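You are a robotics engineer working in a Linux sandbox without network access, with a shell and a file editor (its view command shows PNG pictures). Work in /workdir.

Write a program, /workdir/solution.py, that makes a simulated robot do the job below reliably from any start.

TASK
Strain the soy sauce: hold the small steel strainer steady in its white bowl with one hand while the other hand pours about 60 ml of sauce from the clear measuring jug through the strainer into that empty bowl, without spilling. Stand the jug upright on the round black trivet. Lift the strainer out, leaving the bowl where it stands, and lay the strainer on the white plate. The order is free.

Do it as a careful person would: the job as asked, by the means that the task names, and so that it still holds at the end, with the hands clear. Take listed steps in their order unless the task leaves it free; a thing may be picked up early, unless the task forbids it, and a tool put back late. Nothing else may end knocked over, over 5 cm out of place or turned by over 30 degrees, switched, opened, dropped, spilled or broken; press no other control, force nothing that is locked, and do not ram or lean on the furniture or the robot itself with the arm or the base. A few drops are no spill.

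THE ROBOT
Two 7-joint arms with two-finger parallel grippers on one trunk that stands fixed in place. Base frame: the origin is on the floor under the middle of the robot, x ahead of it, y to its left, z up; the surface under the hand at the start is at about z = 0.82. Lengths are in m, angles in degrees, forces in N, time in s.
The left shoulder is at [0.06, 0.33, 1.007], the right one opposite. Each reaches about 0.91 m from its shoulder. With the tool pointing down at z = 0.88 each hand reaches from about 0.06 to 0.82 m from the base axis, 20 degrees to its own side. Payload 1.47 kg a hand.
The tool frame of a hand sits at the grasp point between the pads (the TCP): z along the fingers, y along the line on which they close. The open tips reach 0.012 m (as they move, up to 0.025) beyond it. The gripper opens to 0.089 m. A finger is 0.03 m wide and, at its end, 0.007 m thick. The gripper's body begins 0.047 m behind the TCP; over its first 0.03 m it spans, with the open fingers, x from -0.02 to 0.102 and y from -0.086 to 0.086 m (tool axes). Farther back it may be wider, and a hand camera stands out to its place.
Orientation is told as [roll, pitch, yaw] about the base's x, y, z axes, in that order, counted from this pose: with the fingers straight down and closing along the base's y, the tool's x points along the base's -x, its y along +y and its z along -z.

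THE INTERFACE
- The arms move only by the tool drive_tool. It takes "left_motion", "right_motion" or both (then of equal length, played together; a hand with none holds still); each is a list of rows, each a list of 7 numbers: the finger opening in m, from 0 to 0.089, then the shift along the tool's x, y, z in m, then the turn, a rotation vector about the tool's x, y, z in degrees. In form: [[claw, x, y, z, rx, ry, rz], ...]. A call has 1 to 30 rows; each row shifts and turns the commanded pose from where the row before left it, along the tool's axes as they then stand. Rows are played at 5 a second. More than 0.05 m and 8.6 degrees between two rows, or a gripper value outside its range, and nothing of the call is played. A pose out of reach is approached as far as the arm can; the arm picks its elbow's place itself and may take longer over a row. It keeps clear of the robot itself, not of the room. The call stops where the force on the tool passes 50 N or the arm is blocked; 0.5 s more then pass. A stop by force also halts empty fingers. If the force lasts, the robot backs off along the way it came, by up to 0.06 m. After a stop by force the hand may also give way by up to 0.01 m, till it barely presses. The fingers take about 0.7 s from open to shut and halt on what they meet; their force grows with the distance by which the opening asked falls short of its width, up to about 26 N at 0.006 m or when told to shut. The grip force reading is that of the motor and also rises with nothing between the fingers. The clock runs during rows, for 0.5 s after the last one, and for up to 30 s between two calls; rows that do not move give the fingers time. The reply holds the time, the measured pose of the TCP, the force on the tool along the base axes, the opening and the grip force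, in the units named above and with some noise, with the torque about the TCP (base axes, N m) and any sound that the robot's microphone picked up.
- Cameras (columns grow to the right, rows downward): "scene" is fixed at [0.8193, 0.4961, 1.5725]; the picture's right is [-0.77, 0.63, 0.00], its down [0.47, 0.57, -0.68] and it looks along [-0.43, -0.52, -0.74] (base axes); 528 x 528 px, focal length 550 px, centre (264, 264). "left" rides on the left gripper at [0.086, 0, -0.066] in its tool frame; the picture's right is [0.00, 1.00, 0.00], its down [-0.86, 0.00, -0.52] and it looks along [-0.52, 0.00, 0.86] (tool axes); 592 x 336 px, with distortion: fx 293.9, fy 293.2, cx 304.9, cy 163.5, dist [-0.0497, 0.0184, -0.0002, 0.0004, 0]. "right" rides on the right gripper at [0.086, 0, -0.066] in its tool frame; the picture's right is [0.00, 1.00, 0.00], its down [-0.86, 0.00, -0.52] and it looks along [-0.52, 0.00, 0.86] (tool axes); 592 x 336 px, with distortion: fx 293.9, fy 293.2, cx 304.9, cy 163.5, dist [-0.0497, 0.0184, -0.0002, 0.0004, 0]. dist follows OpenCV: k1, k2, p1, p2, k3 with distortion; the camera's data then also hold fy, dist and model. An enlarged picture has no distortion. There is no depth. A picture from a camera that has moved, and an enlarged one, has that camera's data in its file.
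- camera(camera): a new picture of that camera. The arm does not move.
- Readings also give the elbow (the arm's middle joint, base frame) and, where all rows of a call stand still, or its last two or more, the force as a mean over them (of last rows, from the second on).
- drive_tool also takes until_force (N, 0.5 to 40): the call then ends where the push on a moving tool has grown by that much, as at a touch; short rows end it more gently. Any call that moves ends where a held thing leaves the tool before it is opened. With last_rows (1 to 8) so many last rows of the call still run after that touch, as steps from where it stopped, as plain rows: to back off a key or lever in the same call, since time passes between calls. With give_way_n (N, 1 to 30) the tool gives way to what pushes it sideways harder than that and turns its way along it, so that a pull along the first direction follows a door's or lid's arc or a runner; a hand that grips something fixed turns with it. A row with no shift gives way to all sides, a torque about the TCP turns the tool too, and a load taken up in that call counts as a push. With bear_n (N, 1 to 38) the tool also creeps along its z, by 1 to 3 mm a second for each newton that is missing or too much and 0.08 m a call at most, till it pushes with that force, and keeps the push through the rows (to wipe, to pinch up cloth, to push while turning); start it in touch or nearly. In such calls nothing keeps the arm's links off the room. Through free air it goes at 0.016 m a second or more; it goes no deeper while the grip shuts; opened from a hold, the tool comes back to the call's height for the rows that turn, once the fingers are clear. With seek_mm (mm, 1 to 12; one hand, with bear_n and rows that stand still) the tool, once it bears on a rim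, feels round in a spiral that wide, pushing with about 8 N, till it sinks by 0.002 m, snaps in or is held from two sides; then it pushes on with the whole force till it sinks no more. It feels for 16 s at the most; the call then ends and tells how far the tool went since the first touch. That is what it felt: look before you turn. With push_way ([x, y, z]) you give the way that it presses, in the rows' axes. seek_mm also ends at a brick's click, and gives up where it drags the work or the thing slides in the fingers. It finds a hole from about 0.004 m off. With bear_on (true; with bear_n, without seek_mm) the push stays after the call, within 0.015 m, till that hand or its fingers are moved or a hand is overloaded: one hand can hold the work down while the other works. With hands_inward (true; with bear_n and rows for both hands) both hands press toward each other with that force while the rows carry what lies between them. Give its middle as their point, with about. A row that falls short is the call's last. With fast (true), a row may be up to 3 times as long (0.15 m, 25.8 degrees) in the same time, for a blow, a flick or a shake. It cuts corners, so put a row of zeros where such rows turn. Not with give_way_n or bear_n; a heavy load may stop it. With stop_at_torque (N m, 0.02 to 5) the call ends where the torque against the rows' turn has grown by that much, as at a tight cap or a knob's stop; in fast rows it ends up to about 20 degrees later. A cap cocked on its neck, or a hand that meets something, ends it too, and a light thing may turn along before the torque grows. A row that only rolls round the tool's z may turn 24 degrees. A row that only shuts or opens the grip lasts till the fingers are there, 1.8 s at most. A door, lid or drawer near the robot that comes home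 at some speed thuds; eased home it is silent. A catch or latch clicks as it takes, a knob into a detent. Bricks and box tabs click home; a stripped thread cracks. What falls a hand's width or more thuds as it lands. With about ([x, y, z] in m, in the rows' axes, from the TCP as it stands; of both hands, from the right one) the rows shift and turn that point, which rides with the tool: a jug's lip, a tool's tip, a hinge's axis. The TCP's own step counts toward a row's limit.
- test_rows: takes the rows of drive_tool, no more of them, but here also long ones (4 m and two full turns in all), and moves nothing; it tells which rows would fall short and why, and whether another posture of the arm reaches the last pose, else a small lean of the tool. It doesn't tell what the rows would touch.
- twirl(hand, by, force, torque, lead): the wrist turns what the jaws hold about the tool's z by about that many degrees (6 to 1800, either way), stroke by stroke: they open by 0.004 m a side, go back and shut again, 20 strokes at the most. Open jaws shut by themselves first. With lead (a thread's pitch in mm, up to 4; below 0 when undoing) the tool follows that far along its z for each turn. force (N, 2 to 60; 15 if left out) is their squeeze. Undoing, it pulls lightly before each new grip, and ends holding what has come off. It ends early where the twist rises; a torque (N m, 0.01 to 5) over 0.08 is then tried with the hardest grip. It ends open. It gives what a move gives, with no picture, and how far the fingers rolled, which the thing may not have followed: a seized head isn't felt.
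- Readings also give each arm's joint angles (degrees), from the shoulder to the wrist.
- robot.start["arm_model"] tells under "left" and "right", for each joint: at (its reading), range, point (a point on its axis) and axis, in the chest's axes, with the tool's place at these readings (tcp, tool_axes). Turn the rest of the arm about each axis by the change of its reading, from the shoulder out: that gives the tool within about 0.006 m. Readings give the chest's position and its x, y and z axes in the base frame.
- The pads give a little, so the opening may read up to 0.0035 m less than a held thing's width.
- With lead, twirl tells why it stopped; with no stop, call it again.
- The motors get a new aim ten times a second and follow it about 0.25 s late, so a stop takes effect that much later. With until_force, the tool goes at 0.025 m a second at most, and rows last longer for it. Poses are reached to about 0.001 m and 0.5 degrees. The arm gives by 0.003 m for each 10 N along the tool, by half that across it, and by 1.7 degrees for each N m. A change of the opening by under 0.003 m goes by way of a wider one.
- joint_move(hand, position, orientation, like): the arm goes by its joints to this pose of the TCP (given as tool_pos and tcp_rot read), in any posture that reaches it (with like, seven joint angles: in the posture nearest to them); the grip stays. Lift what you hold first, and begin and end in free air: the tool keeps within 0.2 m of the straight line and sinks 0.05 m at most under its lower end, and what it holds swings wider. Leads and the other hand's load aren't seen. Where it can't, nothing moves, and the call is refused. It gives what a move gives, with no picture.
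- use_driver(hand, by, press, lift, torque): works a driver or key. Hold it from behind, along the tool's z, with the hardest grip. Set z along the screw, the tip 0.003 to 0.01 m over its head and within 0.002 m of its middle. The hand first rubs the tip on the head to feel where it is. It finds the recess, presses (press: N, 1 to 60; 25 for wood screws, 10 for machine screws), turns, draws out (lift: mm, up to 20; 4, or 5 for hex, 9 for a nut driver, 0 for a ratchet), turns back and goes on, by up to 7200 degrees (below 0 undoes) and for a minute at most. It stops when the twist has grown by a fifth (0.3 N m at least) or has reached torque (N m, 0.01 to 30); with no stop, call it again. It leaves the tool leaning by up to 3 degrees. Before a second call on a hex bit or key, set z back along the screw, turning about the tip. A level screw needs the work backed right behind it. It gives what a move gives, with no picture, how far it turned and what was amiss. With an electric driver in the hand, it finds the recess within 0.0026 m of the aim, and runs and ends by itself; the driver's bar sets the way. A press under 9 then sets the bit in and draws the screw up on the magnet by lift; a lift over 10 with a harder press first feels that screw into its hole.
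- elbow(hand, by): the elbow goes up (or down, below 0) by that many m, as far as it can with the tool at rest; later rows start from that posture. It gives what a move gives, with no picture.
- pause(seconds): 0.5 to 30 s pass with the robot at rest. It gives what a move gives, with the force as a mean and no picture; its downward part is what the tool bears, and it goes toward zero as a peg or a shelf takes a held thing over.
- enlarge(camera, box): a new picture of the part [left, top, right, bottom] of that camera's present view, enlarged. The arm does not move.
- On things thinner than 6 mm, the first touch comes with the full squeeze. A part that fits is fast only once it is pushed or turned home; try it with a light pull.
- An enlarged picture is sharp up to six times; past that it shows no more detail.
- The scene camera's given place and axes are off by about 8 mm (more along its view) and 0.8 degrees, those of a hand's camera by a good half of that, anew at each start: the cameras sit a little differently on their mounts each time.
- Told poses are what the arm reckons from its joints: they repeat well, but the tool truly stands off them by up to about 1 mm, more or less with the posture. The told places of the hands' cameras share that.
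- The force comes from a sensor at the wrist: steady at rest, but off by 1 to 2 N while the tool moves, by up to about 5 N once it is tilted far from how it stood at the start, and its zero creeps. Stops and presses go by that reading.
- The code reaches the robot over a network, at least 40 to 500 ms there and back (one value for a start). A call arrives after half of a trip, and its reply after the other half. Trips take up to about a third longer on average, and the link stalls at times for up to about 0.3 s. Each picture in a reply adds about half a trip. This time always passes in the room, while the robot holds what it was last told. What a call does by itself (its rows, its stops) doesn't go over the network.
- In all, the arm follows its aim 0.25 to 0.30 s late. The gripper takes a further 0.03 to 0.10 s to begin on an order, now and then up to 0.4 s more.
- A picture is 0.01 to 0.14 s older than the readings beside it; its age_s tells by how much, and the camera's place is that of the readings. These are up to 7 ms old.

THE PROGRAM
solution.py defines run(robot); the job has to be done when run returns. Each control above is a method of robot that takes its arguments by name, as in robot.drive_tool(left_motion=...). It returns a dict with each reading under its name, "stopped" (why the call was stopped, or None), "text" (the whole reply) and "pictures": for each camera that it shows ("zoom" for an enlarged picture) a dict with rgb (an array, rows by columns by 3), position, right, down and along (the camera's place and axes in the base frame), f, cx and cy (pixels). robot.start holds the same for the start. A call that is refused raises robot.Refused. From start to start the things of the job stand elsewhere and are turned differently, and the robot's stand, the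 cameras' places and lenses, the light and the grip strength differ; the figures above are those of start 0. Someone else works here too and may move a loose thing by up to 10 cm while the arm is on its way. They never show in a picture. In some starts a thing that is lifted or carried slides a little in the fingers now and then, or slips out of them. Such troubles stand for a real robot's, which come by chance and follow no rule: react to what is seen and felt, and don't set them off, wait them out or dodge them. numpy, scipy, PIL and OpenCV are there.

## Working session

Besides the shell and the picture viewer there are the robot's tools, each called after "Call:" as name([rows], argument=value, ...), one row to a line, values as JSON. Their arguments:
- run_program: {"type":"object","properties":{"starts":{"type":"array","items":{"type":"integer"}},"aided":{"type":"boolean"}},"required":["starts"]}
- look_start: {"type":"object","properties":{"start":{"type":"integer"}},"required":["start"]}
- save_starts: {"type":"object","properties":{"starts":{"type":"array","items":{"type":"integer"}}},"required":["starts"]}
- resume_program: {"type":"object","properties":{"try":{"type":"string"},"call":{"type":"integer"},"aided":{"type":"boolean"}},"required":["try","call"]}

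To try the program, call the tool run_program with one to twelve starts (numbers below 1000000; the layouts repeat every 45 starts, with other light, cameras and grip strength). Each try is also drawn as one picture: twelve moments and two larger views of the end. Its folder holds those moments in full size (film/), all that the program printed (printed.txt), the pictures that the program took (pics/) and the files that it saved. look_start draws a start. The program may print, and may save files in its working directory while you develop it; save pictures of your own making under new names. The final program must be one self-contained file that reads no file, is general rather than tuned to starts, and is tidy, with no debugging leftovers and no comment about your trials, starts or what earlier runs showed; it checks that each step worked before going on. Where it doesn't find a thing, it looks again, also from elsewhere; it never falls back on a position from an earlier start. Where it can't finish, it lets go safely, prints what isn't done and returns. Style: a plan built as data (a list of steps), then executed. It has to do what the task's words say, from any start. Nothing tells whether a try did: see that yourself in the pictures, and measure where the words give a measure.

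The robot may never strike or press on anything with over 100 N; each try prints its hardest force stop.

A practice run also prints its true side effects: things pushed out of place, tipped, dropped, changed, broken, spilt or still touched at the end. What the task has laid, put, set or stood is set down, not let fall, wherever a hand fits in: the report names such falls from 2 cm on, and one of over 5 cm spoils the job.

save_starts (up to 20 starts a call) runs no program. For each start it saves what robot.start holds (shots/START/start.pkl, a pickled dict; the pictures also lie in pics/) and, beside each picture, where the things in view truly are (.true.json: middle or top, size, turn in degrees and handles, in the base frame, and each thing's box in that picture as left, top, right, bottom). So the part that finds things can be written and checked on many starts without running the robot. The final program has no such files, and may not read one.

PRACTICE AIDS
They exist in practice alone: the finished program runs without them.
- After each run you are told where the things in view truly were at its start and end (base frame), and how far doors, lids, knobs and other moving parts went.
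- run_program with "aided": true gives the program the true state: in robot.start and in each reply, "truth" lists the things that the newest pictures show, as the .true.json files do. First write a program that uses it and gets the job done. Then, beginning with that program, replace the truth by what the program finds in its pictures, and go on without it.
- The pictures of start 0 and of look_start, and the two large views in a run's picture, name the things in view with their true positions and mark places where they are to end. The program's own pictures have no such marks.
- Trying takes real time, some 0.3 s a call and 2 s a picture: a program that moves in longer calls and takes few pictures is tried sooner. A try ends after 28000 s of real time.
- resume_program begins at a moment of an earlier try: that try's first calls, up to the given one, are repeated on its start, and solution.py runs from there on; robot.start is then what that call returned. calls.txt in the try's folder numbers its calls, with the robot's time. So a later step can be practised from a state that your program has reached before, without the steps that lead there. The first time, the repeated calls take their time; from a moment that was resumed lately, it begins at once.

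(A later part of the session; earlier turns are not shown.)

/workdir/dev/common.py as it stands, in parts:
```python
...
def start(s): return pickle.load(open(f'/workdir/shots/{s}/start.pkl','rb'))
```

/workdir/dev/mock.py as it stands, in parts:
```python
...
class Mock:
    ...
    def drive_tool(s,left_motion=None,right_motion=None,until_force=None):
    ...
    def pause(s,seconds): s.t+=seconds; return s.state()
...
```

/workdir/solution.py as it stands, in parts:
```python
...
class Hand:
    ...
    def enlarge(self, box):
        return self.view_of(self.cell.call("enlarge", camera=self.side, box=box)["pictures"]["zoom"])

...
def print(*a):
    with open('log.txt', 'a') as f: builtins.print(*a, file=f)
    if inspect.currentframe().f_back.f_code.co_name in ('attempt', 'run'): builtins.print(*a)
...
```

```bash
cd /workdir/runs/018_start38; cut -c1-230 log.txt | head -110; ls film
```

```text
  1   l t=3.4 joint[0] search.look_out.swing.park.travel [0.3783 0.3792 1.1944] [-15 -55   0 136  10  64 -16] elb 1.22 F [1.3, 1.6, -0.2] M [-0.23, 0.14, -0.15] 0.0887  
  2   r t=6.7 joint[0] search.look_out.swing.travel [ 0.3782 -0.3804  1.1948] [-15 -54   0 135  10  64 -16] elb 1.22 F [0.0, -0.1, 0.0] M [-0.02, 0.02, 0.0] 0.0887  
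003_r_search.look_out
        match plate 1.00 [ 0.4185 -0.2513  0.82  ] yaw 0.0 lean 0.0 err mm [ 5.5 -5.3  0. ] yaw 0.0
        match plate 1.00 [ 0.4185 -0.2513  0.82  ] yaw 0.0 lean 0.0 err mm [ 5.5 -5.3  0. ] yaw 0.0
        match trivet 0.40 [ 0.1905 -0.36    0.82  ] yaw 0.0 lean 0.0 err mm [-519.5 -616.     0. ] yaw 0.0
        match trivet 0.00 [ 0.1905 -0.36    0.82  ] yaw 0.0 lean 0.0 err mm [-519.5 -616.     0. ] yaw 0.0
        match jug 0.29 [ 0.2089 -0.3982  0.82  ] yaw -18.3 lean 0.0 err mm [-197.  -655.1    0. ] yaw 7.7
        match jug 0.00 [ 0.2089 -0.3982  0.82  ] yaw -18.3 lean 0.0 err mm [-197.  -655.1    0. ] yaw 7.7
  4   l t=10.4 joint[0] search.look_out.swing.travel [0.5342 0.1175 1.14  ] [ 38 -20  -7 127 -45  36  59] elb 1.30 F [1.0, 1.3, 0.2] M [-0.19, 0.12, -0.2] 0.0887  
005_l_search.look_out
        match bowl 0.87 [0.737 0.046 0.824] yaw 0.0 lean 0.0 err mm [ 1. -5.  0.] yaw 0.0
        match bowl 0.87 [0.737 0.046 0.824] yaw 0.0 lean 0.0 err mm [ 1. -5.  0.] yaw 0.0
        match trivet 0.97 [0.7106 0.2495 0.82  ] yaw 0.0 lean 0.0 err mm [ 0.6 -6.5  0. ] yaw 0.0
        match trivet 0.97 [0.7106 0.2495 0.82  ] yaw 0.0 lean 0.0 err mm [ 0.6 -6.5  0. ] yaw 0.0
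  6   l t=12.8 joint[0] search.look_out.swing.travel [0.3756 0.1386 1.2142] [ 52 -39  -3 122 -30  73  52] elb 1.27 F [1.2, 1.8, 0.1] M [-0.23, 0.15, -0.16] 0.0887  
007_l_search.look_out
        match jug 0.82 [0.4069 0.2526 0.82  ] yaw -26.5 lean 0.0 err mm [ 1.  -4.4  0. ] yaw -0.5
        match jug 0.82 [0.4069 0.2526 0.82  ] yaw -26.5 lean 0.0 err mm [ 1.  -4.4  0. ] yaw -0.5
008_l_take_jug.look_out
  9   l t=15.6 joint[0] take_jug.sight_jug.sight_jug.swing.travel [0.3486 0.2523 1.0827] [ 24 -63   0 155 -15  58  28] elb 1.19 F [1.1, 1.7, 0.0] M [-0.23, 0.13, -0.14] 0.0887  
010_l_take_jug.sight_jug.sight_jug
        match jug 0.80 [0.4064 0.2547 0.82  ] yaw -24.4 lean 0.0 err mm [ 0.5 -2.2  0. ] yaw 1.6
        match jug 0.80 [0.4064 0.2547 0.82  ] yaw -24.4 lean 0.0 err mm [ 0.5 -2.2  0. ] yaw 1.6
        best stand [0.42  0.255 0.82 ] 150.0 awk 1.06297459281885 0.0 clear [0.1324 0.1336 0.1348 0.1361 0.1373 0.1386 0.1398 0.141  0.1423 0.1435 0.1448 0.146 ]
 11   l t=19.1 joint[0] take_jug.slide_jug.slide_jug.swing.travel [0.4859 0.2188 1.0422] [ 16  -8  -1 113   0  75 -10] elb 1.30 F [0.2, 0.1, 0.1] M [-0.02, 0.02, 0.0] 0.0887  
 12   l t=20.4 drive[1] take_jug.slide_jug.slide_jug.grip [0.4858 0.2189 1.0423] [ 16  -8  -1 113   0  75 -10] elb 1.30 F [-0.1, 0.0, 0.1] M [-0.01, -0.01, 0.0] 0.0499  
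013_l_take_jug.slide_jug.slide_jug
        match jug 0.87 [0.4079 0.2536 0.82  ] yaw -25.6 lean 0.0 err mm [ 2.  -3.3  0. ] yaw 0.4
        match jug 0.87 [0.4079 0.2536 0.82  ] yaw -25.6 lean 0.0 err mm [ 2.  -3.3  0. ] yaw 0.4
 14   l t=22.2 drive[3] take_jug.slide_jug.slide_jug [0.4863 0.2151 0.9917] [ 16  -6  -1 120   0  67 -10] elb 1.30 F [0.0, 0.0, 0.0] M [-0.01, 0.01, 0.0] 0.0499  
 15   l t=25.3 drive[9] take_jug.slide_jug.slide_jug [0.4853 0.2161 0.941 ] [ 16  -4  -1 126   0  58 -10] elb 1.30 F [0.0, 0.1, 0.3] M [-0.02, 0.01, 0.0] 0.0499  
 16   l t=26.7 drive[1] take_jug.slide_jug.slide_jug.grip [0.4854 0.216  0.9414] [ 16  -4  -1 126   0  58 -11] elb 1.30 F [0.4, -0.4, 0.3] M [-0.01, 0.02, -0.02] 0.022  
 17   l t=28.0 drive[3] take_jug.slide_jug.slide_jug [0.4977 0.2172 0.9433] [ 16  -2  -1 123   0  59 -11] elb 1.30 F [-0.6, 0.3, -1.3] M [-0.07, -0.02, 0.0] 0.022  
 18   l t=34.8 drive[30] take_jug.slide_jug.slide_jug [0.3544 0.3125 0.944 ] [ -6 -34   8 151   6  63 137] elb 1.28 F [-0.6, 0.0, -0.7] M [-0.07, 0.0, -0.08] 0.022  
 19   l t=36.6 drive[5] take_jug.slide_jug.slide_jug [0.3463 0.3024 0.9443] [ -6 -36  10 152   7  64 146] elb 1.27 F [-0.9, -0.6, -0.3] M [-0.07, -0.04, -0.11] 0.022  
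 20   l t=37.8 drive[2] take_jug.slide_jug.slide_jug.shift [0.346  0.3023 0.9432] [ -6 -36  10 153   7  64 146] elb 1.27 F [-1.7, 0.1, 1.4] M [-0.05, -0.15, -0.07] 0.022  
 21   l t=39.1 drive[1] take_jug.slide_jug.slide_jug.grip [0.347  0.3018 0.9425] [ -6 -36  10 153   7  63 146] elb 1.27 F [0.0, 0.2, 0.3] M [-0.03, 0.0, 0.0] 0.0496  
 22   l t=41.3 drive[7] take_jug.slide_jug.slide_jug.shift [0.3466 0.302  1.0718] [ -8 -38   9 132   6  85 146] elb 1.27 F [0.1, 0.3, 0.1] M [-0.04, 0.02, -0.01] 0.0496  
023_l_take_jug.slide_jug.slide_jug
        match jug 0.83 [0.4198 0.2543 0.82  ] yaw 145.8 lean 0.0 err mm [0.6 1.8 0. ] yaw -0.2
        match jug 0.83 [0.4198 0.2543 0.82  ] yaw 145.8 lean 0.0 err mm [0.6 1.8 0. ] yaw -0.2
 24   l t=44.2 joint[0] take_jug.swing.travel [0.3025 0.2484 1.0964] [ 77 -28  -2 146 -57 118 131] elb 1.29 F [1.7, 1.1, 1.1] M [-0.21, 0.17, 0.12] 0.0496  
 25   l t=45.8 drive[4] take_jug.shift [0.3029 0.2488 1.0358] [ 76 -22  -2 151 -54 111 140] elb 1.30 F [1.9, 1.0, 1.2] M [-0.22, 0.17, 0.15] 0.0295  
026_l_take_jug
        match jug 0.54 [0.4241 0.2516 0.82  ] yaw 144.5 lean 0.0 err mm [ 4.9 -0.8  0. ] yaw -1.5
        match jug 0.54 [0.4241 0.2516 0.82  ] yaw 144.5 lean 0.0 err mm [ 4.9 -0.8  0. ] yaw -1.5
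 27   l t=48.9 drive[9] take_jug [0.3041 0.2486 0.9355] [ 73  -6  -2 154 -53  98 155] elb 1.30 F [1.9, 1.2, 1.4] M [-0.26, 0.19, 0.13] 0.0295  
028_l_take_jug
        match jug 0.55 [0.4202 0.2529 0.82  ] yaw 143.7 lean 0.0 err mm [1.  0.5 0. ] yaw -2.3
        match jug 0.55 [0.4202 0.2529 0.82  ] yaw 143.7 lean 0.0 err mm [1.  0.5 0. ] yaw -2.3
 29   l t=53.1 drive[14] take_jug [0.3378 0.2982 0.9234] [ 67 -11  -8 162 -65  92 155] elb 1.31 F [2.0, 1.1, 1.3] M [-0.24, 0.19, 0.13] 0.0295  
 30   l t=54.3 drive[1] take_jug.take.grip [0.3384 0.2988 0.9238] [ 67 -11  -7 162 -65  91 155] elb 1.30 F [-0.2, 2.2, 3.6] M [-0.38, -0.06, 0.07] 0.0099  
FAULT trivet
 31   l t=56.9 drive[9] hover_jug.hover_jug.bring [0.3383 0.2989 0.9634] [ 70 -20  -9 162 -65  97 147] elb 1.30 F [2.1, 1.2, -2.2] M [-0.07, 0.43, 0.13] 0.0099  
032_l_hover_jug.hover_jug.regard_jug
        match jug 0.57 [0.4199 0.2515 0.8598] yaw 145.9 lean 1.5 err mm [-0.3 -0.9  4.8] yaw -0.1
        INHAND jug [-0.5  0.6 -2.8] [ 2.2 -1.5 -0. ]
 33   l t=58.6 drive[2] hover_jug.hover_jug.bring [0.3361 0.2965 0.9629] [ 70 -18  -8 162 -64  98 149] elb 1.30 F [1.3, 0.9, 1.2] M [0.0, 0.48, 0.19] 0.0192  
pour about 60 ml through the strainer: the jug has left the fingers
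 34   l t=59.8 drive[1] take_stock.let_go.grip [0.3362 0.2968 0.963 ] [ 70 -18  -8 162 -64  98 149] elb 1.30 F [1.8, 1.5, 0.2] M [-0.21, 0.18, 0.12] 0.0301  
 35   l t=61.7 drive[6] take_stock.let_go [0.307  0.2574 0.9716] [ 74 -14  -2 157 -55 102 150] elb 1.30 F [1.6, 1.6, -0.5] M [-0.14, 0.26, 0.12] 0.0307  
 36   l t=64.0 drive[5] take_stock.let_go.rise.shift [0.3061 0.2577 1.0688] [ 75 -28  -1 152 -58 114 135] elb 1.29 F [1.8, 1.0, -2.3] M [-0.12, 0.33, 0.12] 0.0307  
 37   l t=66.7 joint[0] take_jug.look_out.swing.travel [0.3762 0.1391 1.2145] [ 52 -39  -4 122 -30  74  52] elb 1.27 F [1.0, 1.8, 0.1] M [-0.25, 0.12, -0.17] 0.0301  
038_l_take_jug.look_out
 39   l t=68.8 joint[0] take_jug.sight_jug.sight_jug.swing.travel [0.3603 0.2518 1.0822] [ 23 -61   0 154 -16  56  28] elb 1.20 F [1.1, 1.6, -0.3] M [-0.22, 0.11, -0.13] 0.0301  
040_l_take_jug.sight_jug.sight_jug
        match jug 0.32 [0.419  0.2601 0.82  ] yaw 137.4 lean 0.0 err mm [ 16.3 -20.8  29. ] yaw 61.4
        match jug 0.32 [0.419  0.2601 0.82  ] yaw 137.4 lean 0.0 err mm [ 16.3 -20.8  29. ] yaw 61.4
pour about 60 ml through the strainer: the jug is not where it was
 41   l t=71.0 joint[0] take_jug.where.search.look_out.swing.park.travel [0.3786 0.3796 1.1942] [-15 -54   0 135  10  65 -16] elb 1.22 F [1.0, 1.6, 0.1] M [-0.23, 0.14, -0.15] 0.0301  
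042_r_take_jug.where.search.look_out
        match jug 0.52 [ 0.1971 -0.3999  0.82  ] yaw -17.3 lean 0.0 err mm [-205.6 -680.8   29. ] yaw -93.3
        match jug 0.00 [ 0.1971 -0.3999  0.82  ] yaw -17.3 lean 0.0 err mm [-205.6 -680.8   29. ] yaw -93.3
 43   l t=74.6 joint[0] take_jug.where.search.look_out.swing.travel [0.5345 0.1187 1.1396] [ 38 -20  -7 127 -45  36  58] elb 1.30 F [1.6, 2.1, 0.3] M [-0.24, 0.2, -0.25] 0.0301  
044_l_take_jug.where.search.look_out
 45   l t=76.8 joint[0] take_jug.where.search.look_out.swing.travel [0.3754 0.1387 1.214 ] [ 52 -39  -4 122 -30  73  52] elb 1.27 F [1.3, 1.8, 0.0] M [-0.24, 0.17, -0.16] 0.0301  
046_l_take_jug.where.search.look_out
 47   l t=79.7 joint[0] take_jug.where.search.look_out.swing.travel [0.439  0.3392 1.1531] [-15 -51   9 145  17  44 -14] elb 1.23 F [1.3, 1.8, 0.3] M [-0.23, 0.18, -0.19] 0.0301  
048_l_take_jug.where.search.look_out
 49   l t=82.6 joint[0] take_jug.where.search.look_out.swing.travel [ 0.3992 -0.0013  1.1372] [ 66 -17  -9 115 -33  66  67] elb 1.30 F [1.0, 1.5, -0.1] M [-0.23, 0.12, -0.14] 0.0301  
050_l_take_jug.where.search.look_out
        match jug 0.37 [ 0.2452 -0.0034  0.82  ] yaw 10.9 lean 0.0 err mm [-157.5 -284.3   29. ] yaw -65.1
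        match jug 0.00 [ 0.2452 -0.0034  0.82  ] yaw 10.9 lean 0.0 err mm [-157.5 -284.3   29. ] yaw -65.1
 51   l t=86.2 joint[0] take_jug.where.search.look_out.swing.park.travel [0.3773 0.379  1.1943] [-15 -55   0 135  10  65 -17] elb 1.22 F [1.2, 1.8, -0.2] M [-0.24, 0.14, -0.16] 0.0301  
 52   r t=89.2 joint[0] take_jug.where.search.look_out.swing.travel [0.5294 0.0011 1.0927] [ 44  -6   0 121 -67  39  89] elb 1.30 F [0.1, 0.2, 0.0] M [-0.05, 0.03, -0.06] 0.0887  
053_r_take_jug.where.search.look_out
 54   r t=91.3 joint[0] take_jug.where.search.look_out.swing.travel [ 0.3828 -0.1499  1.1341] [ 43 -44  -1 138 -28  60  51] elb 1.25 F [0.3, -0.2, 0.0] M [0.0, 0.05, 0.0] 0.0887  
055_r_take_jug.where.search.look_out
        match jug 0.27 [ 0.2413 -0.092   0.82  ] yaw 14.8 lean 0.0 err mm [-161.5 -372.9   29. ] yaw -61.2
        match jug 0.00 [ 0.2413 -0.092   0.82  ] yaw 14.8 lean 0.0 err mm [-161.5 -372.9   29. ] yaw -61.2
pour about 60 ml through the strainer: the jug was not found
 56   r t=95.1 joint[0] take_jug.park.travel [ 0.3775 -0.3801  1.1948] [-15 -55   0 135  10  64 -17] elb 1.22 F [0.2, 0.4, -0.2] M [-0.06, 0.03, -0.05] 0.0887  
057_r_take_jug.where.search.look_out
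        match jug 0.48 [ 0.2614 -0.2875  0.82  ] yaw -87.3 lean 0.0 err mm [-141.3 -568.4   29. ] yaw -163.3
        match jug 0.48 [ 0.2614 -0.2875  0.82  ] yaw -87.3 lean 0.0 err mm [-141.3 -568.4   29. ] yaw -163.3
 58   l t=99.8 joint[0] take_jug.where.search.look_out.swing.travel [0.535  0.12   1.1397] [ 38 -20  -7 127 -46  36  59] elb 1.30 F [1.5, 2.1, 0.5] M [-0.24, 0.2, -0.23] 0.0301  
059_l_take_jug.where.search.look_out
 60   l t=102.6 joint[0] take_jug.where.search.look_out.swing.travel [0.3759 0.1388 1.2141] [ 52 -39  -3 122 -30  74  52] elb 1.27 F [1.4, 1.7, 0.1] M [-0.23, 0.18, -0.15] 0.0301  
061_l_take_jug.where.search.look_out
 62   l t=105.3 joint[0] take_jug.where.search.look_out.swing.travel [0.4389 0.3394 1.1527] [-15 -51   9 145  17  44 -14] elb 1.23 F [1.4, 1.9, 0.1] M [-0.24, 0.17, -0.2] 0.0301  
063_l_take_jug.where.search.look_out
 64   l t=108.3 joint[0] take_jug.where.search.look_out.swing.travel [ 0.3999 -0.0016  1.1371] [ 67 -17  -9 115 -33  66  67] elb 1.30 F [1.2, 1.9, 0.1] M [-0.26, 0.16, -0.15] 0.0301  
065_l_take_jug.where.search.look_out
 66   l t=111.3 joint[0] take_jug.where.search.look_out.swing.park.travel [0.3777 0.3791 1.1945] [-15 -55   0 136  10  64 -16] elb 1.22 F [1.0, 1.4, 0.3] M [-0.2, 0.16, -0.13] 0.0301  
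 67   r t=115.0 joint[0] take_jug.where.search.look_out.swing.travel [ 0.5292 -0.0004  1.0926] [ 44  -6   0 121 -66  39  89] elb 1.30 F [0.3, 0.2, -0.1] M [-0.05, 0.04, -0.04] 0.0887  
068_r_take_jug.where.search.look_out
 69   r t=117.9 joint[0] take_jug.where.search.look_out.swing.travel [ 0.3828 -0.1496  1.1347] [ 43 -43  -1 138 -28  60  51] elb 1.26 F [0.3, 0.1, -0.3] M [-0.03, 0.03, -0.02] 0.0887  
070_r_take_jug.where.search.look_out
        match jug 0.36 [ 0.2427 -0.087   0.82  ] yaw 11.6 lean 0.0 err mm [-160.  -367.9   29. ] yaw -64.4
00_0s.png
01_13s.png
02_19s.png
03_35s.png
04_49s.png
05_60s.png
06_67s.png
07_80s.png
08_91s.png
09_105s.png
10_111s.png
11_118s.png
```

View /workdir/runs/018_start38/film.png

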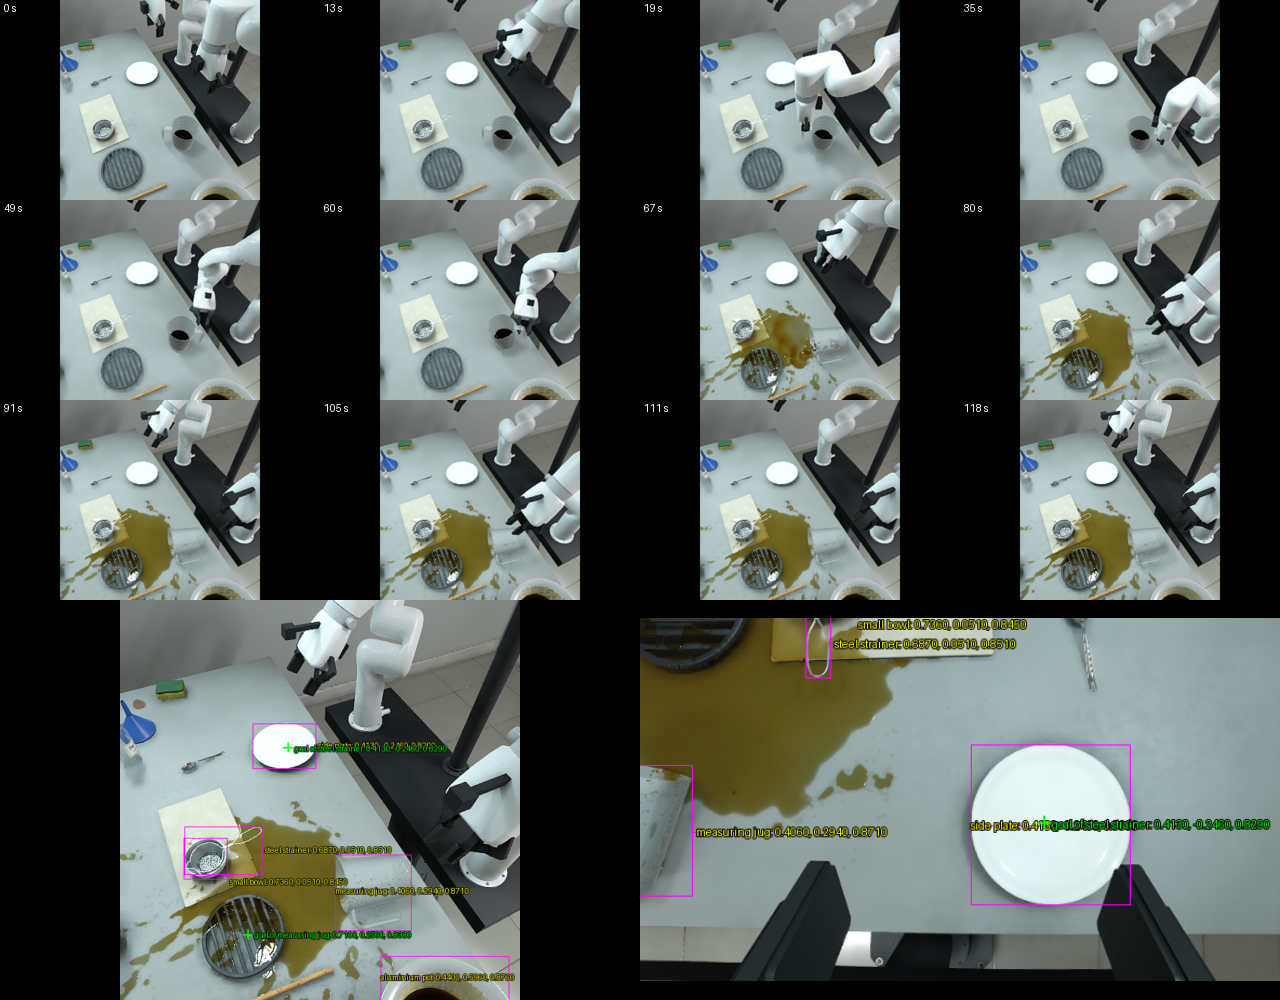

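```bash
cd /workdir; sed -n 28,40p runs/018_start38/calls.txt | cut -c1-300; cat > dev/probe1.py <<'E'
import numpy as np, cv2
def run(robot):
    def show(tag, r):
        print(tag, r['t'], r['left_tool_pos'], r['left_ft_force'], r['left_moment'], r['left_opening'], r['left_grip_force'], r['stopped'])
    def snap(tag):
        z = robot.enlarge(camera='scene', box=[270, 280, 400, 410]); cv2.imwrite(tag + '_z.png', np.ascontiguousarray(z['pictures']['zoom']['rgb'][:, :, ::-1]))
        c = robot.camera(camera='left'); cv2.imwrite(tag + '_l.png', np.ascontiguousarray(c['pictures']['left']['rgb'][:, :, ::-1]))
        print([t for t in c.get('truth', []) if 'jug' in t['name']])
    print(robot.start['text'])
    show('start', robot.start)
    snap('a')
    show('pause', robot.pause(seconds=1))
    show('open', robot.drive_tool(left_motion=[[0.03, 0, 0, 0, 0, 0, 0]]))
    snap('b')
E
cp dev/probe1.py solution.py
```

```text
28 49.1 s camera
29 53.1 s drive_tool
30 54.3 s drive_tool
31 56.9 s drive_tool
32 57.1 s camera
33 58.6 s drive_tool
34 59.8 s drive_tool
35 61.7 s drive_tool
36 64.0 s drive_tool
37 66.7 s joint_move
38 66.9 s camera
39 68.8 s joint_move
40 69.0 s camera
```

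Call:
resume_program(try="018_start38", call=33, aided=true)

```text
start 38: the program ran to its end; ended at 63 s after 6 calls; force stops 0; side effects: jug is still touched; picture: runs/019_start38/film.png
truly, at the start (base frame, m): steel strainer middle [0.687, 0.051, 0.851], turned -173.0 degrees; measuring jug middle [0.418, 0.251, 0.892], turned -26.0 degrees; small bowl middle [0.736, 0.051, 0.845], turned 91.0 degrees; trivet top [0.71, 0.256, 0.838], turned -90.0 degrees; side plate middle [0.413, -0.246, 0.83], turned -158.0 degrees
truly, at the end (base frame, m): steel strainer middle [0.687, 0.051, 0.851], turned -173.0 degrees; measuring jug middle [0.393, 0.266, 0.907], turned 146.0 degrees; small bowl middle [0.736, 0.051, 0.845], turned 91.0 degrees; trivet top [0.71, 0.256, 0.838], turned -90.0 degrees; side plate middle [0.413, -0.246, 0.83], turned -158.0 degrees; aluminium pot middle [0.44, 0.596, 0.876], turned -90.0 degrees; trivet middle [0.71, 0.256, 0.829], turned -90.0 degrees; wooden spoon middle [0.71, 0.391, 0.828], turned -4.0 degrees
truly, parts that move: left table drawer slides from 0 (shut) to 320 (open) mm: 0 at the start, 0 to 0 on the way, 0 at the end
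t: 58.6
left_tool_pos: [0.3361, 0.2965, 0.9627]
left_tcp_rot: [2.7, 79.6, -123.6]
left_ft_force: [1.3, 0.9, 1.2]
left_moment: [0.0, 0.48, 0.19]
left_opening: 0.0192
left_grip_force: 13.3
left_joint angles: [70.0, -18.4, -8.3, 162.0, -64.4, 98.0, 149.1]
left_elbow: [0.0521, 0.3729, 1.3011]
right_tool_pos: [0.378, -0.3798, 1.1944]
right_tcp_rot: [0.0, 36.0, -179.9]
right_ft_force: [0.2, -0.1, -0.1]
right_moment: [0.0, 0.04, 0.0]
right_opening: 0.0887
right_grip_force: 0.0
right_joint angles: [-15.1, -54.5, 0.3, 135.3, 9.9, 64.5, -16.4]
right_elbow: [-0.1411, -0.2759, 1.2202]
left joints allow a turn about the tool's z of: [330.0, -20.0]
chest position: [0.0002, -0.0, 1.007]
chest axes: [[1.0, 0.0, -0.0001], [0.0, 1.0, 0.0], [0.0001, 0.0, 1.0]]
start 58.6 [0.3361, 0.2965, 0.9627] [1.3, 0.9, 1.2] [0.0, 0.48, 0.19] 0.0192 13.3 None
[{'name': 'measuring jug', 'centre': [0.406, 0.258, 0.928], 'size': [0.173, 0.12, 0.145], 'yaw': 146.0, 'tilt': 3, 'foot_top_z': [0.85, 1.005], 'handles': [[0.339, 0.302, 0.937]]}]
pause 61.0 [0.3359, 0.2967, 0.9625] [2.0, 1.2, 1.0] [-0.06, 0.41, 0.12] 0.0105 27.5 None
open 62.1 [0.3361, 0.2966, 0.9629] [1.3, 1.4, 0.8] [-0.23, 0.18, 0.1] 0.0301 0.1 None
[{'name': 'measuring jug', 'centre': [0.393, 0.266, 0.907], 'size': [0.173, 0.12, 0.145], 'yaw': 146.0, 'tilt': 16, 'foot_top_z': [0.81, 1.003], 'handles': [[0.33, 0.309, 0.935]]}]
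```

```bash
cd /workdir/runs/019_start38; ls; python - <<'E'
import cv2,numpy as np
r=[]
for t in 'ab':
    z=cv2.imread(t+'_z.png'); l=cv2.imread(t+'_l.png')
    z=cv2.resize(z,(420,420)); l=cv2.resize(l,(740,420)); r.append(np.hstack([z,l]))
cv2.imwrite('/workdir/dev/v.png',np.vstack(r))
E
cd /workdir; grep -h -B3 -A3 "has left the fingers" runs/01[0-6]*/log.txt | cut -c1-220 | head -60
```

```text
a_l.png
a_z.png
b_l.png
b_z.png
calls.txt
film
film.png
pics
printed.txt
solution.py
```

View /workdir/dev/v.png

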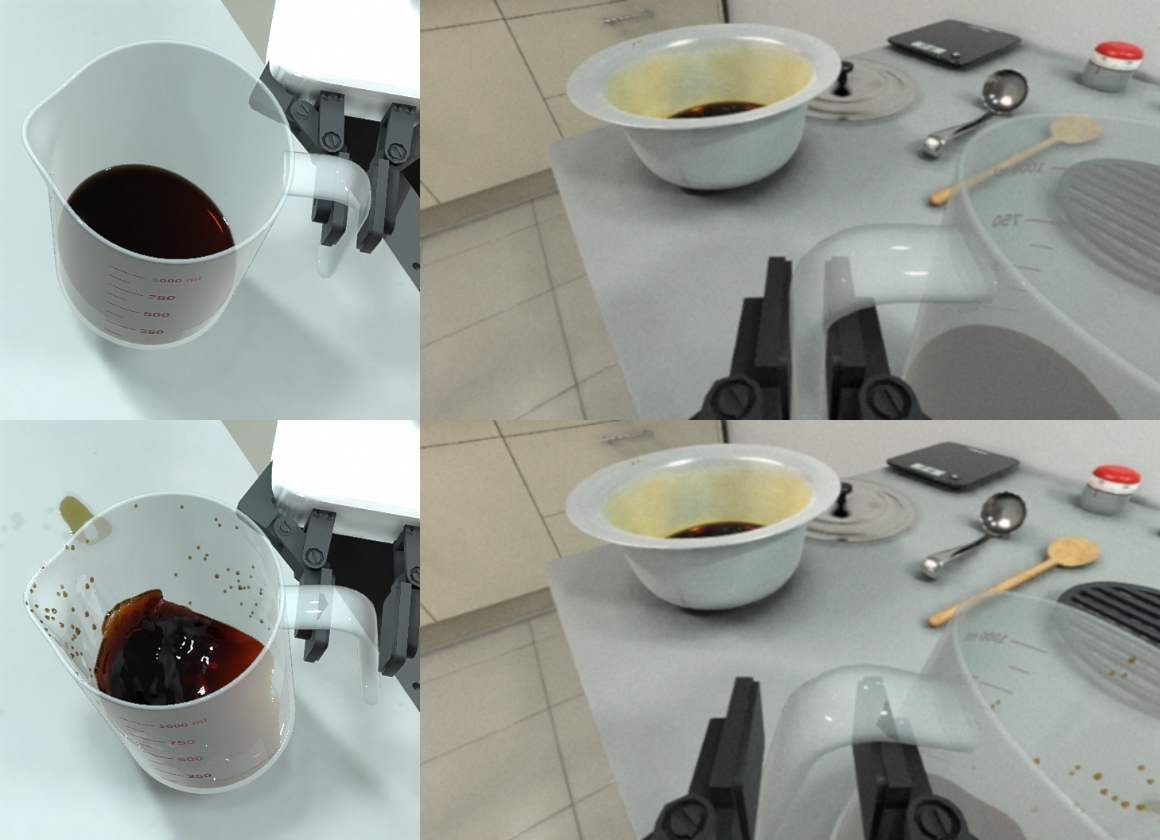

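```bash
cd /workdir; cat > dev/probe1.py <<'E'
import numpy as np, cv2
def run(robot):
    def show(tag, r):
        j = [t for t in r.get('truth', []) if 'jug' in t['name']]
        print(tag, r['t'], r['left_tool_pos'], r['left_ft_force'], r['left_moment'], r['left_opening'], r['left_grip_force'], r['stopped'], j and (j[0]['centre'], j[0].get('tilt'), j[0]['yaw'], j[0]['handles']))
    def snap(tag):
        z = robot.enlarge(camera='scene', box=[270, 280, 400, 410]); cv2.imwrite(tag + '_z.png', np.ascontiguousarray(z['pictures']['zoom']['rgb'][:, :, ::-1]))
        c = robot.camera(camera='left'); cv2.imwrite(tag + '_l.png', np.ascontiguousarray(c['pictures']['left']['rgb'][:, :, ::-1]))
    show('start', robot.start)
    for k in range(8):
        show('cam', robot.camera(camera='left'))
    snap('a')
    for k in range(3):
        show('pause', robot.pause(seconds=1))
        show('cam', robot.camera(camera='left'))
    snap('b')
E
cp dev/probe1.py solution.py; ls runs | tr '\n' ' '; grep -l "left the fingers" runs/*/printed.txt;  grep -h -i "slip\|left the\|leaves\|has left" runs/0{0,1}*/log.txt 2>/dev/null | cut -c1-250 | head -20
```

```text
004_start0 005_start24 005_start7 006_start0 006_start5 007_start0 008_start0 009_start0 010_start35 010_start36 011_start35 011_start36 012_start35 012_start7 012_start9 013_start0 013_start10 013_start13 013_start2 013_start22 013_start25 013_start26 013_start30 013_start40 013_start43 014_start1 014_start11 014_start12 014_start14 014_start15 014_start16 014_start3 014_start4 014_start6 014_start8 015_start11 016_start11 016_start17 016_start18 016_start19 016_start20 016_start21 016_start23 016_start27 016_start28 016_start8 017_start29 017_start31 017_start32 017_start33 017_start34 018_start33 018_start34 018_start37 018_start38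 019_start38 runs/017_start31/printed.txt
runs/017_start33/printed.txt
runs/017_start34/printed.txt
runs/018_start33/printed.txt
runs/018_start34/printed.txt
runs/018_start37/printed.txt
runs/018_start38/printed.txt
 98   r t=123.5 drive[13] lay_strainer.bring [0.5529 0.0443 0.9327] [  48   16   -2  121 -114   40  138] elb 1.27 F [0.1, 0.3, 0.3] M [0.01, 0.02, -0.05] 0.0 stopped in row 13 (right hand): the held thing left the tool; the commanded pose is now the 
lay the strainer on the plate: stopped in row 13 (right hand): the held thing left the tool; the commanded pose is now the measured one
116   r t=170.1 drive[12] lay_strainer.bring [ 0.5833 -0.0061  0.9272] [  45   15   -7  123 -125   34  145] elb 1.28 F [0.1, 0.0, 0.3] M [0.0, 0.05, -0.01] 0.0 stopped in row 12 (right hand): the held thing left the tool; the commanded pose is now th
lay the strainer on the plate: stopped in row 12 (right hand): the held thing left the tool; the commanded pose is now the measured one
150   r t=227.2 drive[12] lay_strainer.lay_strainer.bring [ 0.6561 -0.0373  0.9249] [  28   22    2  113 -133   30  146] elb 1.26 F [-0.4, -0.4, 0.2] M [-0.02, 0.01, 0.04] 0.0 stopped in row 12 (right hand): the held thing left the tool; the commande
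lay the strainer on the plate: stopped in row 12 (right hand): the held thing left the tool; the commanded pose is now the measured one
lay the strainer on the plate: the strainer has left the fingers (emulated)
128   r t=199.7 drive[12] lay_strainer.lay_strainer.bring [ 0.5319 -0.0542  0.9245] [  37    4    0  138 -130   38  150] elb 1.30 F [-0.4, -0.4, -0.2] M [0.08, -0.11, -0.08] 0.0 stopped in row 12 (right hand): the held thing left the tool; the comman
lay the strainer on the plate: stopped in row 12 (right hand): the held thing left the tool; the commanded pose is now the measured one
lay the strainer on the plate: the strainer has left the fingers (emulated)
lay the strainer on the plate: the strainer has left the fingers (emulated)
lay the strainer on the plate: the strainer has left the fingers (emulated)
lay the strainer on the plate: the strainer has left the fingers (emulated)
pour about 60 ml through the strainer: the jug has left the fingers (emulated)
pour about 60 ml through the strainer: the jug has left the fingers
```

Call:
resume_program(try="018_start38", call=33, aided=true)

```text
start 38: the program crashed; ended at 59 s after 1 calls; force stops 0; side effects: jug is still touched; picture: runs/020_start38/film.png
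truly, at the start (base frame, m): steel strainer middle [0.687, 0.051, 0.851], turned -173.0 degrees; measuring jug middle [0.418, 0.251, 0.892], turned -26.0 degrees; small bowl middle [0.736, 0.051, 0.845], turned 91.0 degrees; trivet top [0.71, 0.256, 0.838], turned -90.0 degrees; side plate middle [0.413, -0.246, 0.83], turned -158.0 degrees
truly, at the end (base frame, m): steel strainer middle [0.687, 0.051, 0.851], turned -173.0 degrees; measuring jug middle [0.406, 0.258, 0.928], turned 146.0 degrees; small bowl middle [0.736, 0.051, 0.845], turned 91.0 degrees; trivet top [0.71, 0.256, 0.838], turned -90.0 degrees; side plate middle [0.413, -0.246, 0.83], turned -158.0 degrees; aluminium pot middle [0.44, 0.596, 0.876], turned -90.0 degrees; trivet middle [0.71, 0.256, 0.829], turned -90.0 degrees; wooden spoon middle [0.71, 0.391, 0.828], turned -4.0 degrees
start 58.6 [0.3361, 0.2965, 0.9627] [1.3, 0.9, 1.2] [0.0, 0.48, 0.19] 0.0192 13.3 None ([0.396, 0.262, 0.91], 16, 144.0, [[0.335, 0.306, 0.939]])
Traceback (most recent call last):
  File "solution.py", line 11, in run
    show('cam', robot.camera(camera='left'))
    ~~~~^^^^^^^^^^^^^^^^^^^^^^^^^^^^^^^^^^^^
  File "solution.py", line 5, in show
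    print(tag, r['t'], r['left_tool_pos'], r['left_ft_force'], r['left_moment'], r['left_opening'], r['left_grip_force'], r['stopped'], j and (j[0]['centre'], j[0].get('tilt'), j[0]['yaw'], j[0]['handles']))
               ~^^^^^
KeyError: 't'
```

```bash
cd /workdir; cat > dev/probe1.py <<'E'
import numpy as np, cv2
def run(robot):
    def show(tag, r):
        j = [t for t in r.get('truth', []) if 'jug' in t['name']]
        print(tag, *[r.get(k) for k in ('t', 'left_tool_pos', 'left_ft_force', 'left_moment', 'left_opening', 'left_grip_force', 'stopped')], j and (j[0]['centre'], j[0].get('tilt'), j[0]['yaw'], j[0]['handles']))
    def snap(tag):
        z = robot.enlarge(camera='scene', box=[270, 280, 400, 410]); cv2.imwrite(tag + '_z.png', np.ascontiguousarray(z['pictures']['zoom']['rgb'][:, :, ::-1]))
        c = robot.camera(camera='left'); cv2.imwrite(tag + '_l.png', np.ascontiguousarray(c['pictures']['left']['rgb'][:, :, ::-1])); show('cam', c)
    show('start', robot.start)
    for k in range(5):
        show('pause', robot.pause(seconds=0.5))
        show('cam', robot.camera(camera='left'))
    snap('a')
    for k in range(2):
        show('pause', robot.pause(seconds=1))
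    show('up', robot.drive_tool(left_motion=[[0, 0.003, 0, 0, 0, 0, 0]] * 3))
    show('pause', robot.pause(seconds=1))
    snap('b')
E
cp dev/probe1.py solution.py
```

```text
(no output)
```

Call:
resume_program(try="018_start38", call=33, aided=true)

```text
start 38: the program ran to its end; ended at 75 s after 18 calls; force stops 0; side effects: jug is still touched; picture: runs/021_start38/film.png
truly, at the start (base frame, m): steel strainer middle [0.687, 0.051, 0.851], turned -173.0 degrees; measuring jug middle [0.418, 0.251, 0.892], turned -26.0 degrees; small bowl middle [0.736, 0.051, 0.845], turned 91.0 degrees; trivet top [0.71, 0.256, 0.838], turned -90.0 degrees; side plate middle [0.413, -0.246, 0.83], turned -158.0 degrees
truly, at the end (base frame, m): steel strainer middle [0.687, 0.051, 0.851], turned -173.0 degrees; measuring jug middle [0.407, 0.259, 0.938], turned 146.0 degrees; small bowl middle [0.736, 0.051, 0.845], turned 91.0 degrees; trivet top [0.71, 0.256, 0.838], turned -90.0 degrees; side plate middle [0.413, -0.246, 0.83], turned -158.0 degrees; aluminium pot middle [0.44, 0.596, 0.876], turned -90.0 degrees; trivet middle [0.71, 0.256, 0.829], turned -90.0 degrees; wooden spoon middle [0.71, 0.391, 0.828], turned -4.0 degrees
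start 58.6 [0.3361, 0.2965, 0.9627] [1.3, 0.9, 1.2] [0.0, 0.48, 0.19] 0.0192 13.3 None ([0.396, 0.262, 0.91], 16, 144.0, [[0.335, 0.306, 0.939]])
pause 59.9 [0.336, 0.2967, 0.9625] [1.9, 1.2, 1.1] [-0.07, 0.42, 0.12] 0.0105 27.6 None ([0.406, 0.258, 0.928], 3, 146.0, [[0.339, 0.302, 0.937]])
cam None None None None None None None ([0.406, 0.258, 0.928], 3, 146.0, [[0.339, 0.302, 0.937]])
pause 61.4 [0.3359, 0.2967, 0.9625] [1.8, 1.2, 1.0] [-0.06, 0.42, 0.1] 0.0105 27.9 None ([0.406, 0.258, 0.928], 3, 146.0, [[0.339, 0.302, 0.937]])
cam None None None None None None None ([0.406, 0.258, 0.928], 3, 146.0, [[0.339, 0.302, 0.937]])
pause 62.9 [0.3359, 0.2967, 0.9625] [1.8, 1.1, 1.0] [-0.06, 0.41, 0.11] 0.0105 27.4 None ([0.406, 0.258, 0.928], 3, 146.0, [[0.339, 0.302, 0.937]])
cam None None None None None None None ([0.406, 0.258, 0.928], 3, 146.0, [[0.339, 0.302, 0.937]])
pause 64.5 [0.3359, 0.2967, 0.9625] [1.8, 1.1, 1.0] [-0.05, 0.4, 0.12] 0.0105 28.0 None ([0.406, 0.258, 0.928], 3, 146.0, [[0.339, 0.302, 0.937]])
cam None None None None None None None ([0.406, 0.258, 0.928], 3, 146.0, [[0.339, 0.302, 0.937]])
pause 66.0 [0.3359, 0.2967, 0.9625] [1.8, 1.2, 0.9] [-0.05, 0.4, 0.1] 0.0105 27.2 None ([0.406, 0.258, 0.928], 3, 146.0, [[0.339, 0.302, 0.937]])
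cam None None None None None None None ([0.406, 0.257, 0.928], 3, 146.0, [[0.339, 0.302, 0.937]])
cam None None None None None None None ([0.406, 0.258, 0.928], 3, 146.0, [[0.339, 0.302, 0.937]])
pause 68.8 [0.3359, 0.2967, 0.9625] [1.9, 1.2, 0.9] [-0.04, 0.41, 0.13] 0.0105 27.8 None ([0.406, 0.257, 0.928], 3, 146.0, [[0.339, 0.302, 0.937]])
pause 70.5 [0.3359, 0.2967, 0.9625] [2.1, 1.1, 0.9] [-0.05, 0.42, 0.14] 0.0105 28.0 None ([0.406, 0.257, 0.928], 3, 146.0, [[0.339, 0.302, 0.937]])
up 72.0 [0.3366, 0.2986, 0.9721] [1.7, 1.2, -2.0] [-0.08, 0.4, 0.08] 0.0105 28.1 None ([0.407, 0.259, 0.938], 3, 146.0, [[0.34, 0.304, 0.947]])
pause 73.7 [0.3365, 0.2986, 0.9723] [1.8, 1.3, -2.0] [-0.08, 0.43, 0.1] 0.0105 28.2 None ([0.407, 0.259, 0.938], 3, 146.0, [[0.34, 0.304, 0.947]])
cam None None None None None None None ([0.407, 0.259, 0.938], 3, 146.0, [[0.34, 0.304, 0.947]])
```

```bash
cd /workdir; grep -E "hover_jug|stand_jug|take.grip" runs/016_start17/log.txt | grep " l t=" | sed -E 's/\[ *-?[0-9]+ +-?[0-9]+ +-?[0-9]+ +-?[0-9]+ +-?[0-9]+ +-?[0-9]+ +-?[0-9]+\] elb [0-9.]+//' | cut -c1-170; echo; grep -E " r t=" runs/017_start31/log.txt | sed -E 's/\[ *-?[0-9]+ +-?[0-9]+ +-?[0-9]+ +-?[0-9]+ +-?[0-9]+ +-?[0-9]+ +-?[0-9]+\] elb [0-9.]+//' | grep -B3 -A3 "left the tool" | cut -c1-170;  grep -h "drive\[" runs/01[3-8]*/log.txt | grep " l t=" | grep -E "hover|pour|stand_jug.bring" | awk '{for(i=NF;i>0;i--) if($i ~ /^0\.0[0-9]+$/){print $i; break}}' | sort | uniq -c
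```

```text
 42   l t=74.0 drive[1] take_jug.take.grip [0.3178 0.2102 0.9237]  F [0.4, 0.2, -0.6] M [0.01, -0.19, 0.1] 0.0105  
 43   l t=76.6 drive[9] hover_jug.bring [0.3184 0.2107 0.9636]  F [0.3, 0.0, -3.9] M [0.22, 0.2, 0.04] 0.0105  
 45   l t=78.1 drive[2] hover_jug.bring [0.3182 0.2099 0.962 ]  F [0.8, -0.1, -4.0] M [0.24, 0.22, 0.11] 0.0105  
 46   l t=85.0 drive[30] hover_jug.bring [0.6962 0.321  0.9617]  F [0.6, 0.4, -3.6] M [0.28, 0.12, 0.01] 0.0101  
 47   l t=86.7 drive[5] hover_jug.bring [0.7159 0.3261 0.9616]  F [0.4, 0.5, -3.9] M [0.29, 0.07, -0.02] 0.0101  
113   l t=161.9 drive[6] hover_jug.bring [0.717  0.3248 0.9611]  F [0.6, 0.0, -3.4] M [0.28, 0.01, 0.05] 0.0095  
116   l t=167.2 drive[6] stand_jug.bring [0.7112 0.3218 0.9474]  F [0.4, 0.2, -3.5] M [0.28, 0.0, 0.01] 0.0095  
117   l t=168.4 pause[0] stand_jug.lower.upthrust [0.7113 0.322  0.9474]  F [0.5, 0.3, -3.8] M [0.28, -0.04, 0.0] 0.0095  
118   l t=171.0 drive[13] stand_jug.lower.shift [0.7117 0.3228 0.9377]  F [1.0, 0.2, -2.6] M [0.15, -0.09, 0.06] 0.0095 stopped in row 9 (left hand): the force on the too
119   l t=172.3 pause[0] stand_jug.lower.upthrust [0.7117 0.323  0.9381]  F [0.6, 0.0, -2.8] M [0.17, -0.01, 0.01] 0.0095  
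120   l t=173.8 drive[7] stand_jug.lower.shift [0.7118 0.3228 0.9373]  F [0.6, 0.5, -0.7] M [0.05, -0.14, 0.02] 0.0095 stopped in row 4 (left hand): the force on the tool
121   l t=175.1 pause[0] stand_jug.lower.upthrust [0.711  0.3223 0.9383]  F [0.8, 0.5, -1.2] M [-0.03, -0.12, 0.03] 0.0095  
122   l t=176.4 drive[1] stand_jug.let_go.grip [0.711  0.3226 0.9372]  F [0.5, 0.4, -1.0] M [0.07, -0.12, -0.02] 0.0301  
123   l t=178.4 drive[6] stand_jug.let_go [0.6644 0.3031 0.9388]  F [0.6, 0.4, -1.2] M [0.09, -0.16, -0.01] 0.0301  
124   l t=180.5 drive[7] stand_jug.let_go.rise.shift [0.665  0.3024 1.07  ]  F [0.6, 0.4, -1.3] M [0.08, -0.17, -0.01] 0.0301  

146   r t=219.4 drive[6] take_strainer.take_strainer [ 0.6377 -0.0405  0.9237]  F [-0.2, -0.5, 0.5] M [-0.01, 0.06, 0.07] 0.0549  
148   r t=222.8 drive[9] take_strainer.take_strainer [ 0.6559 -0.0366  0.8759]  F [-0.3, -0.4, 0.4] M [-0.02, 0.04, 0.04] 0.0549  
149   r t=224.2 drive[1] take_strainer.take_strainer.take.grip [ 0.656  -0.0366  0.876 ]  F [-0.6, -0.4, 0.3] M [-0.01, 0.02, 0.04] 0.0291  
150   r t=227.2 drive[12] lay_strainer.lay_strainer.bring [ 0.6561 -0.0373  0.9249]  F [-0.4, -0.4, 0.2] M [-0.02, 0.01, 0.04] 0.0 stopped in row 12 (right hand): the hel
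151   r t=228.5 drive[1] take_stock.let_go.grip [ 0.656  -0.0372  0.9248]  F [-0.4, -0.5, 0.1] M [-0.01, -0.01, 0.05] 0.0552  
152   r t=230.7 drive[7] take_stock.let_go.rise.shift [ 0.6563 -0.0372  1.0704]  F [-0.3, -0.6, 0.2] M [0.0, 0.0, 0.07] 0.0552  
153   r t=232.0 drive[3] strainer_lies.sight_strainer.swing.travel [ 0.635  -0.0391  1.0383]  F [-0.5, -0.6, 0.3] M [0.0, 0.02, 0.05] 0.0552  
     72 0.0095
    169 0.0096
     49 0.0097
    280 0.0099
     77 0.01
    148 0.0101
     20 0.0103
     56 0.0104
     82 0.0105
      3 0.0108
     30 0.0112
      1 0.0192
      1 0.0396
```

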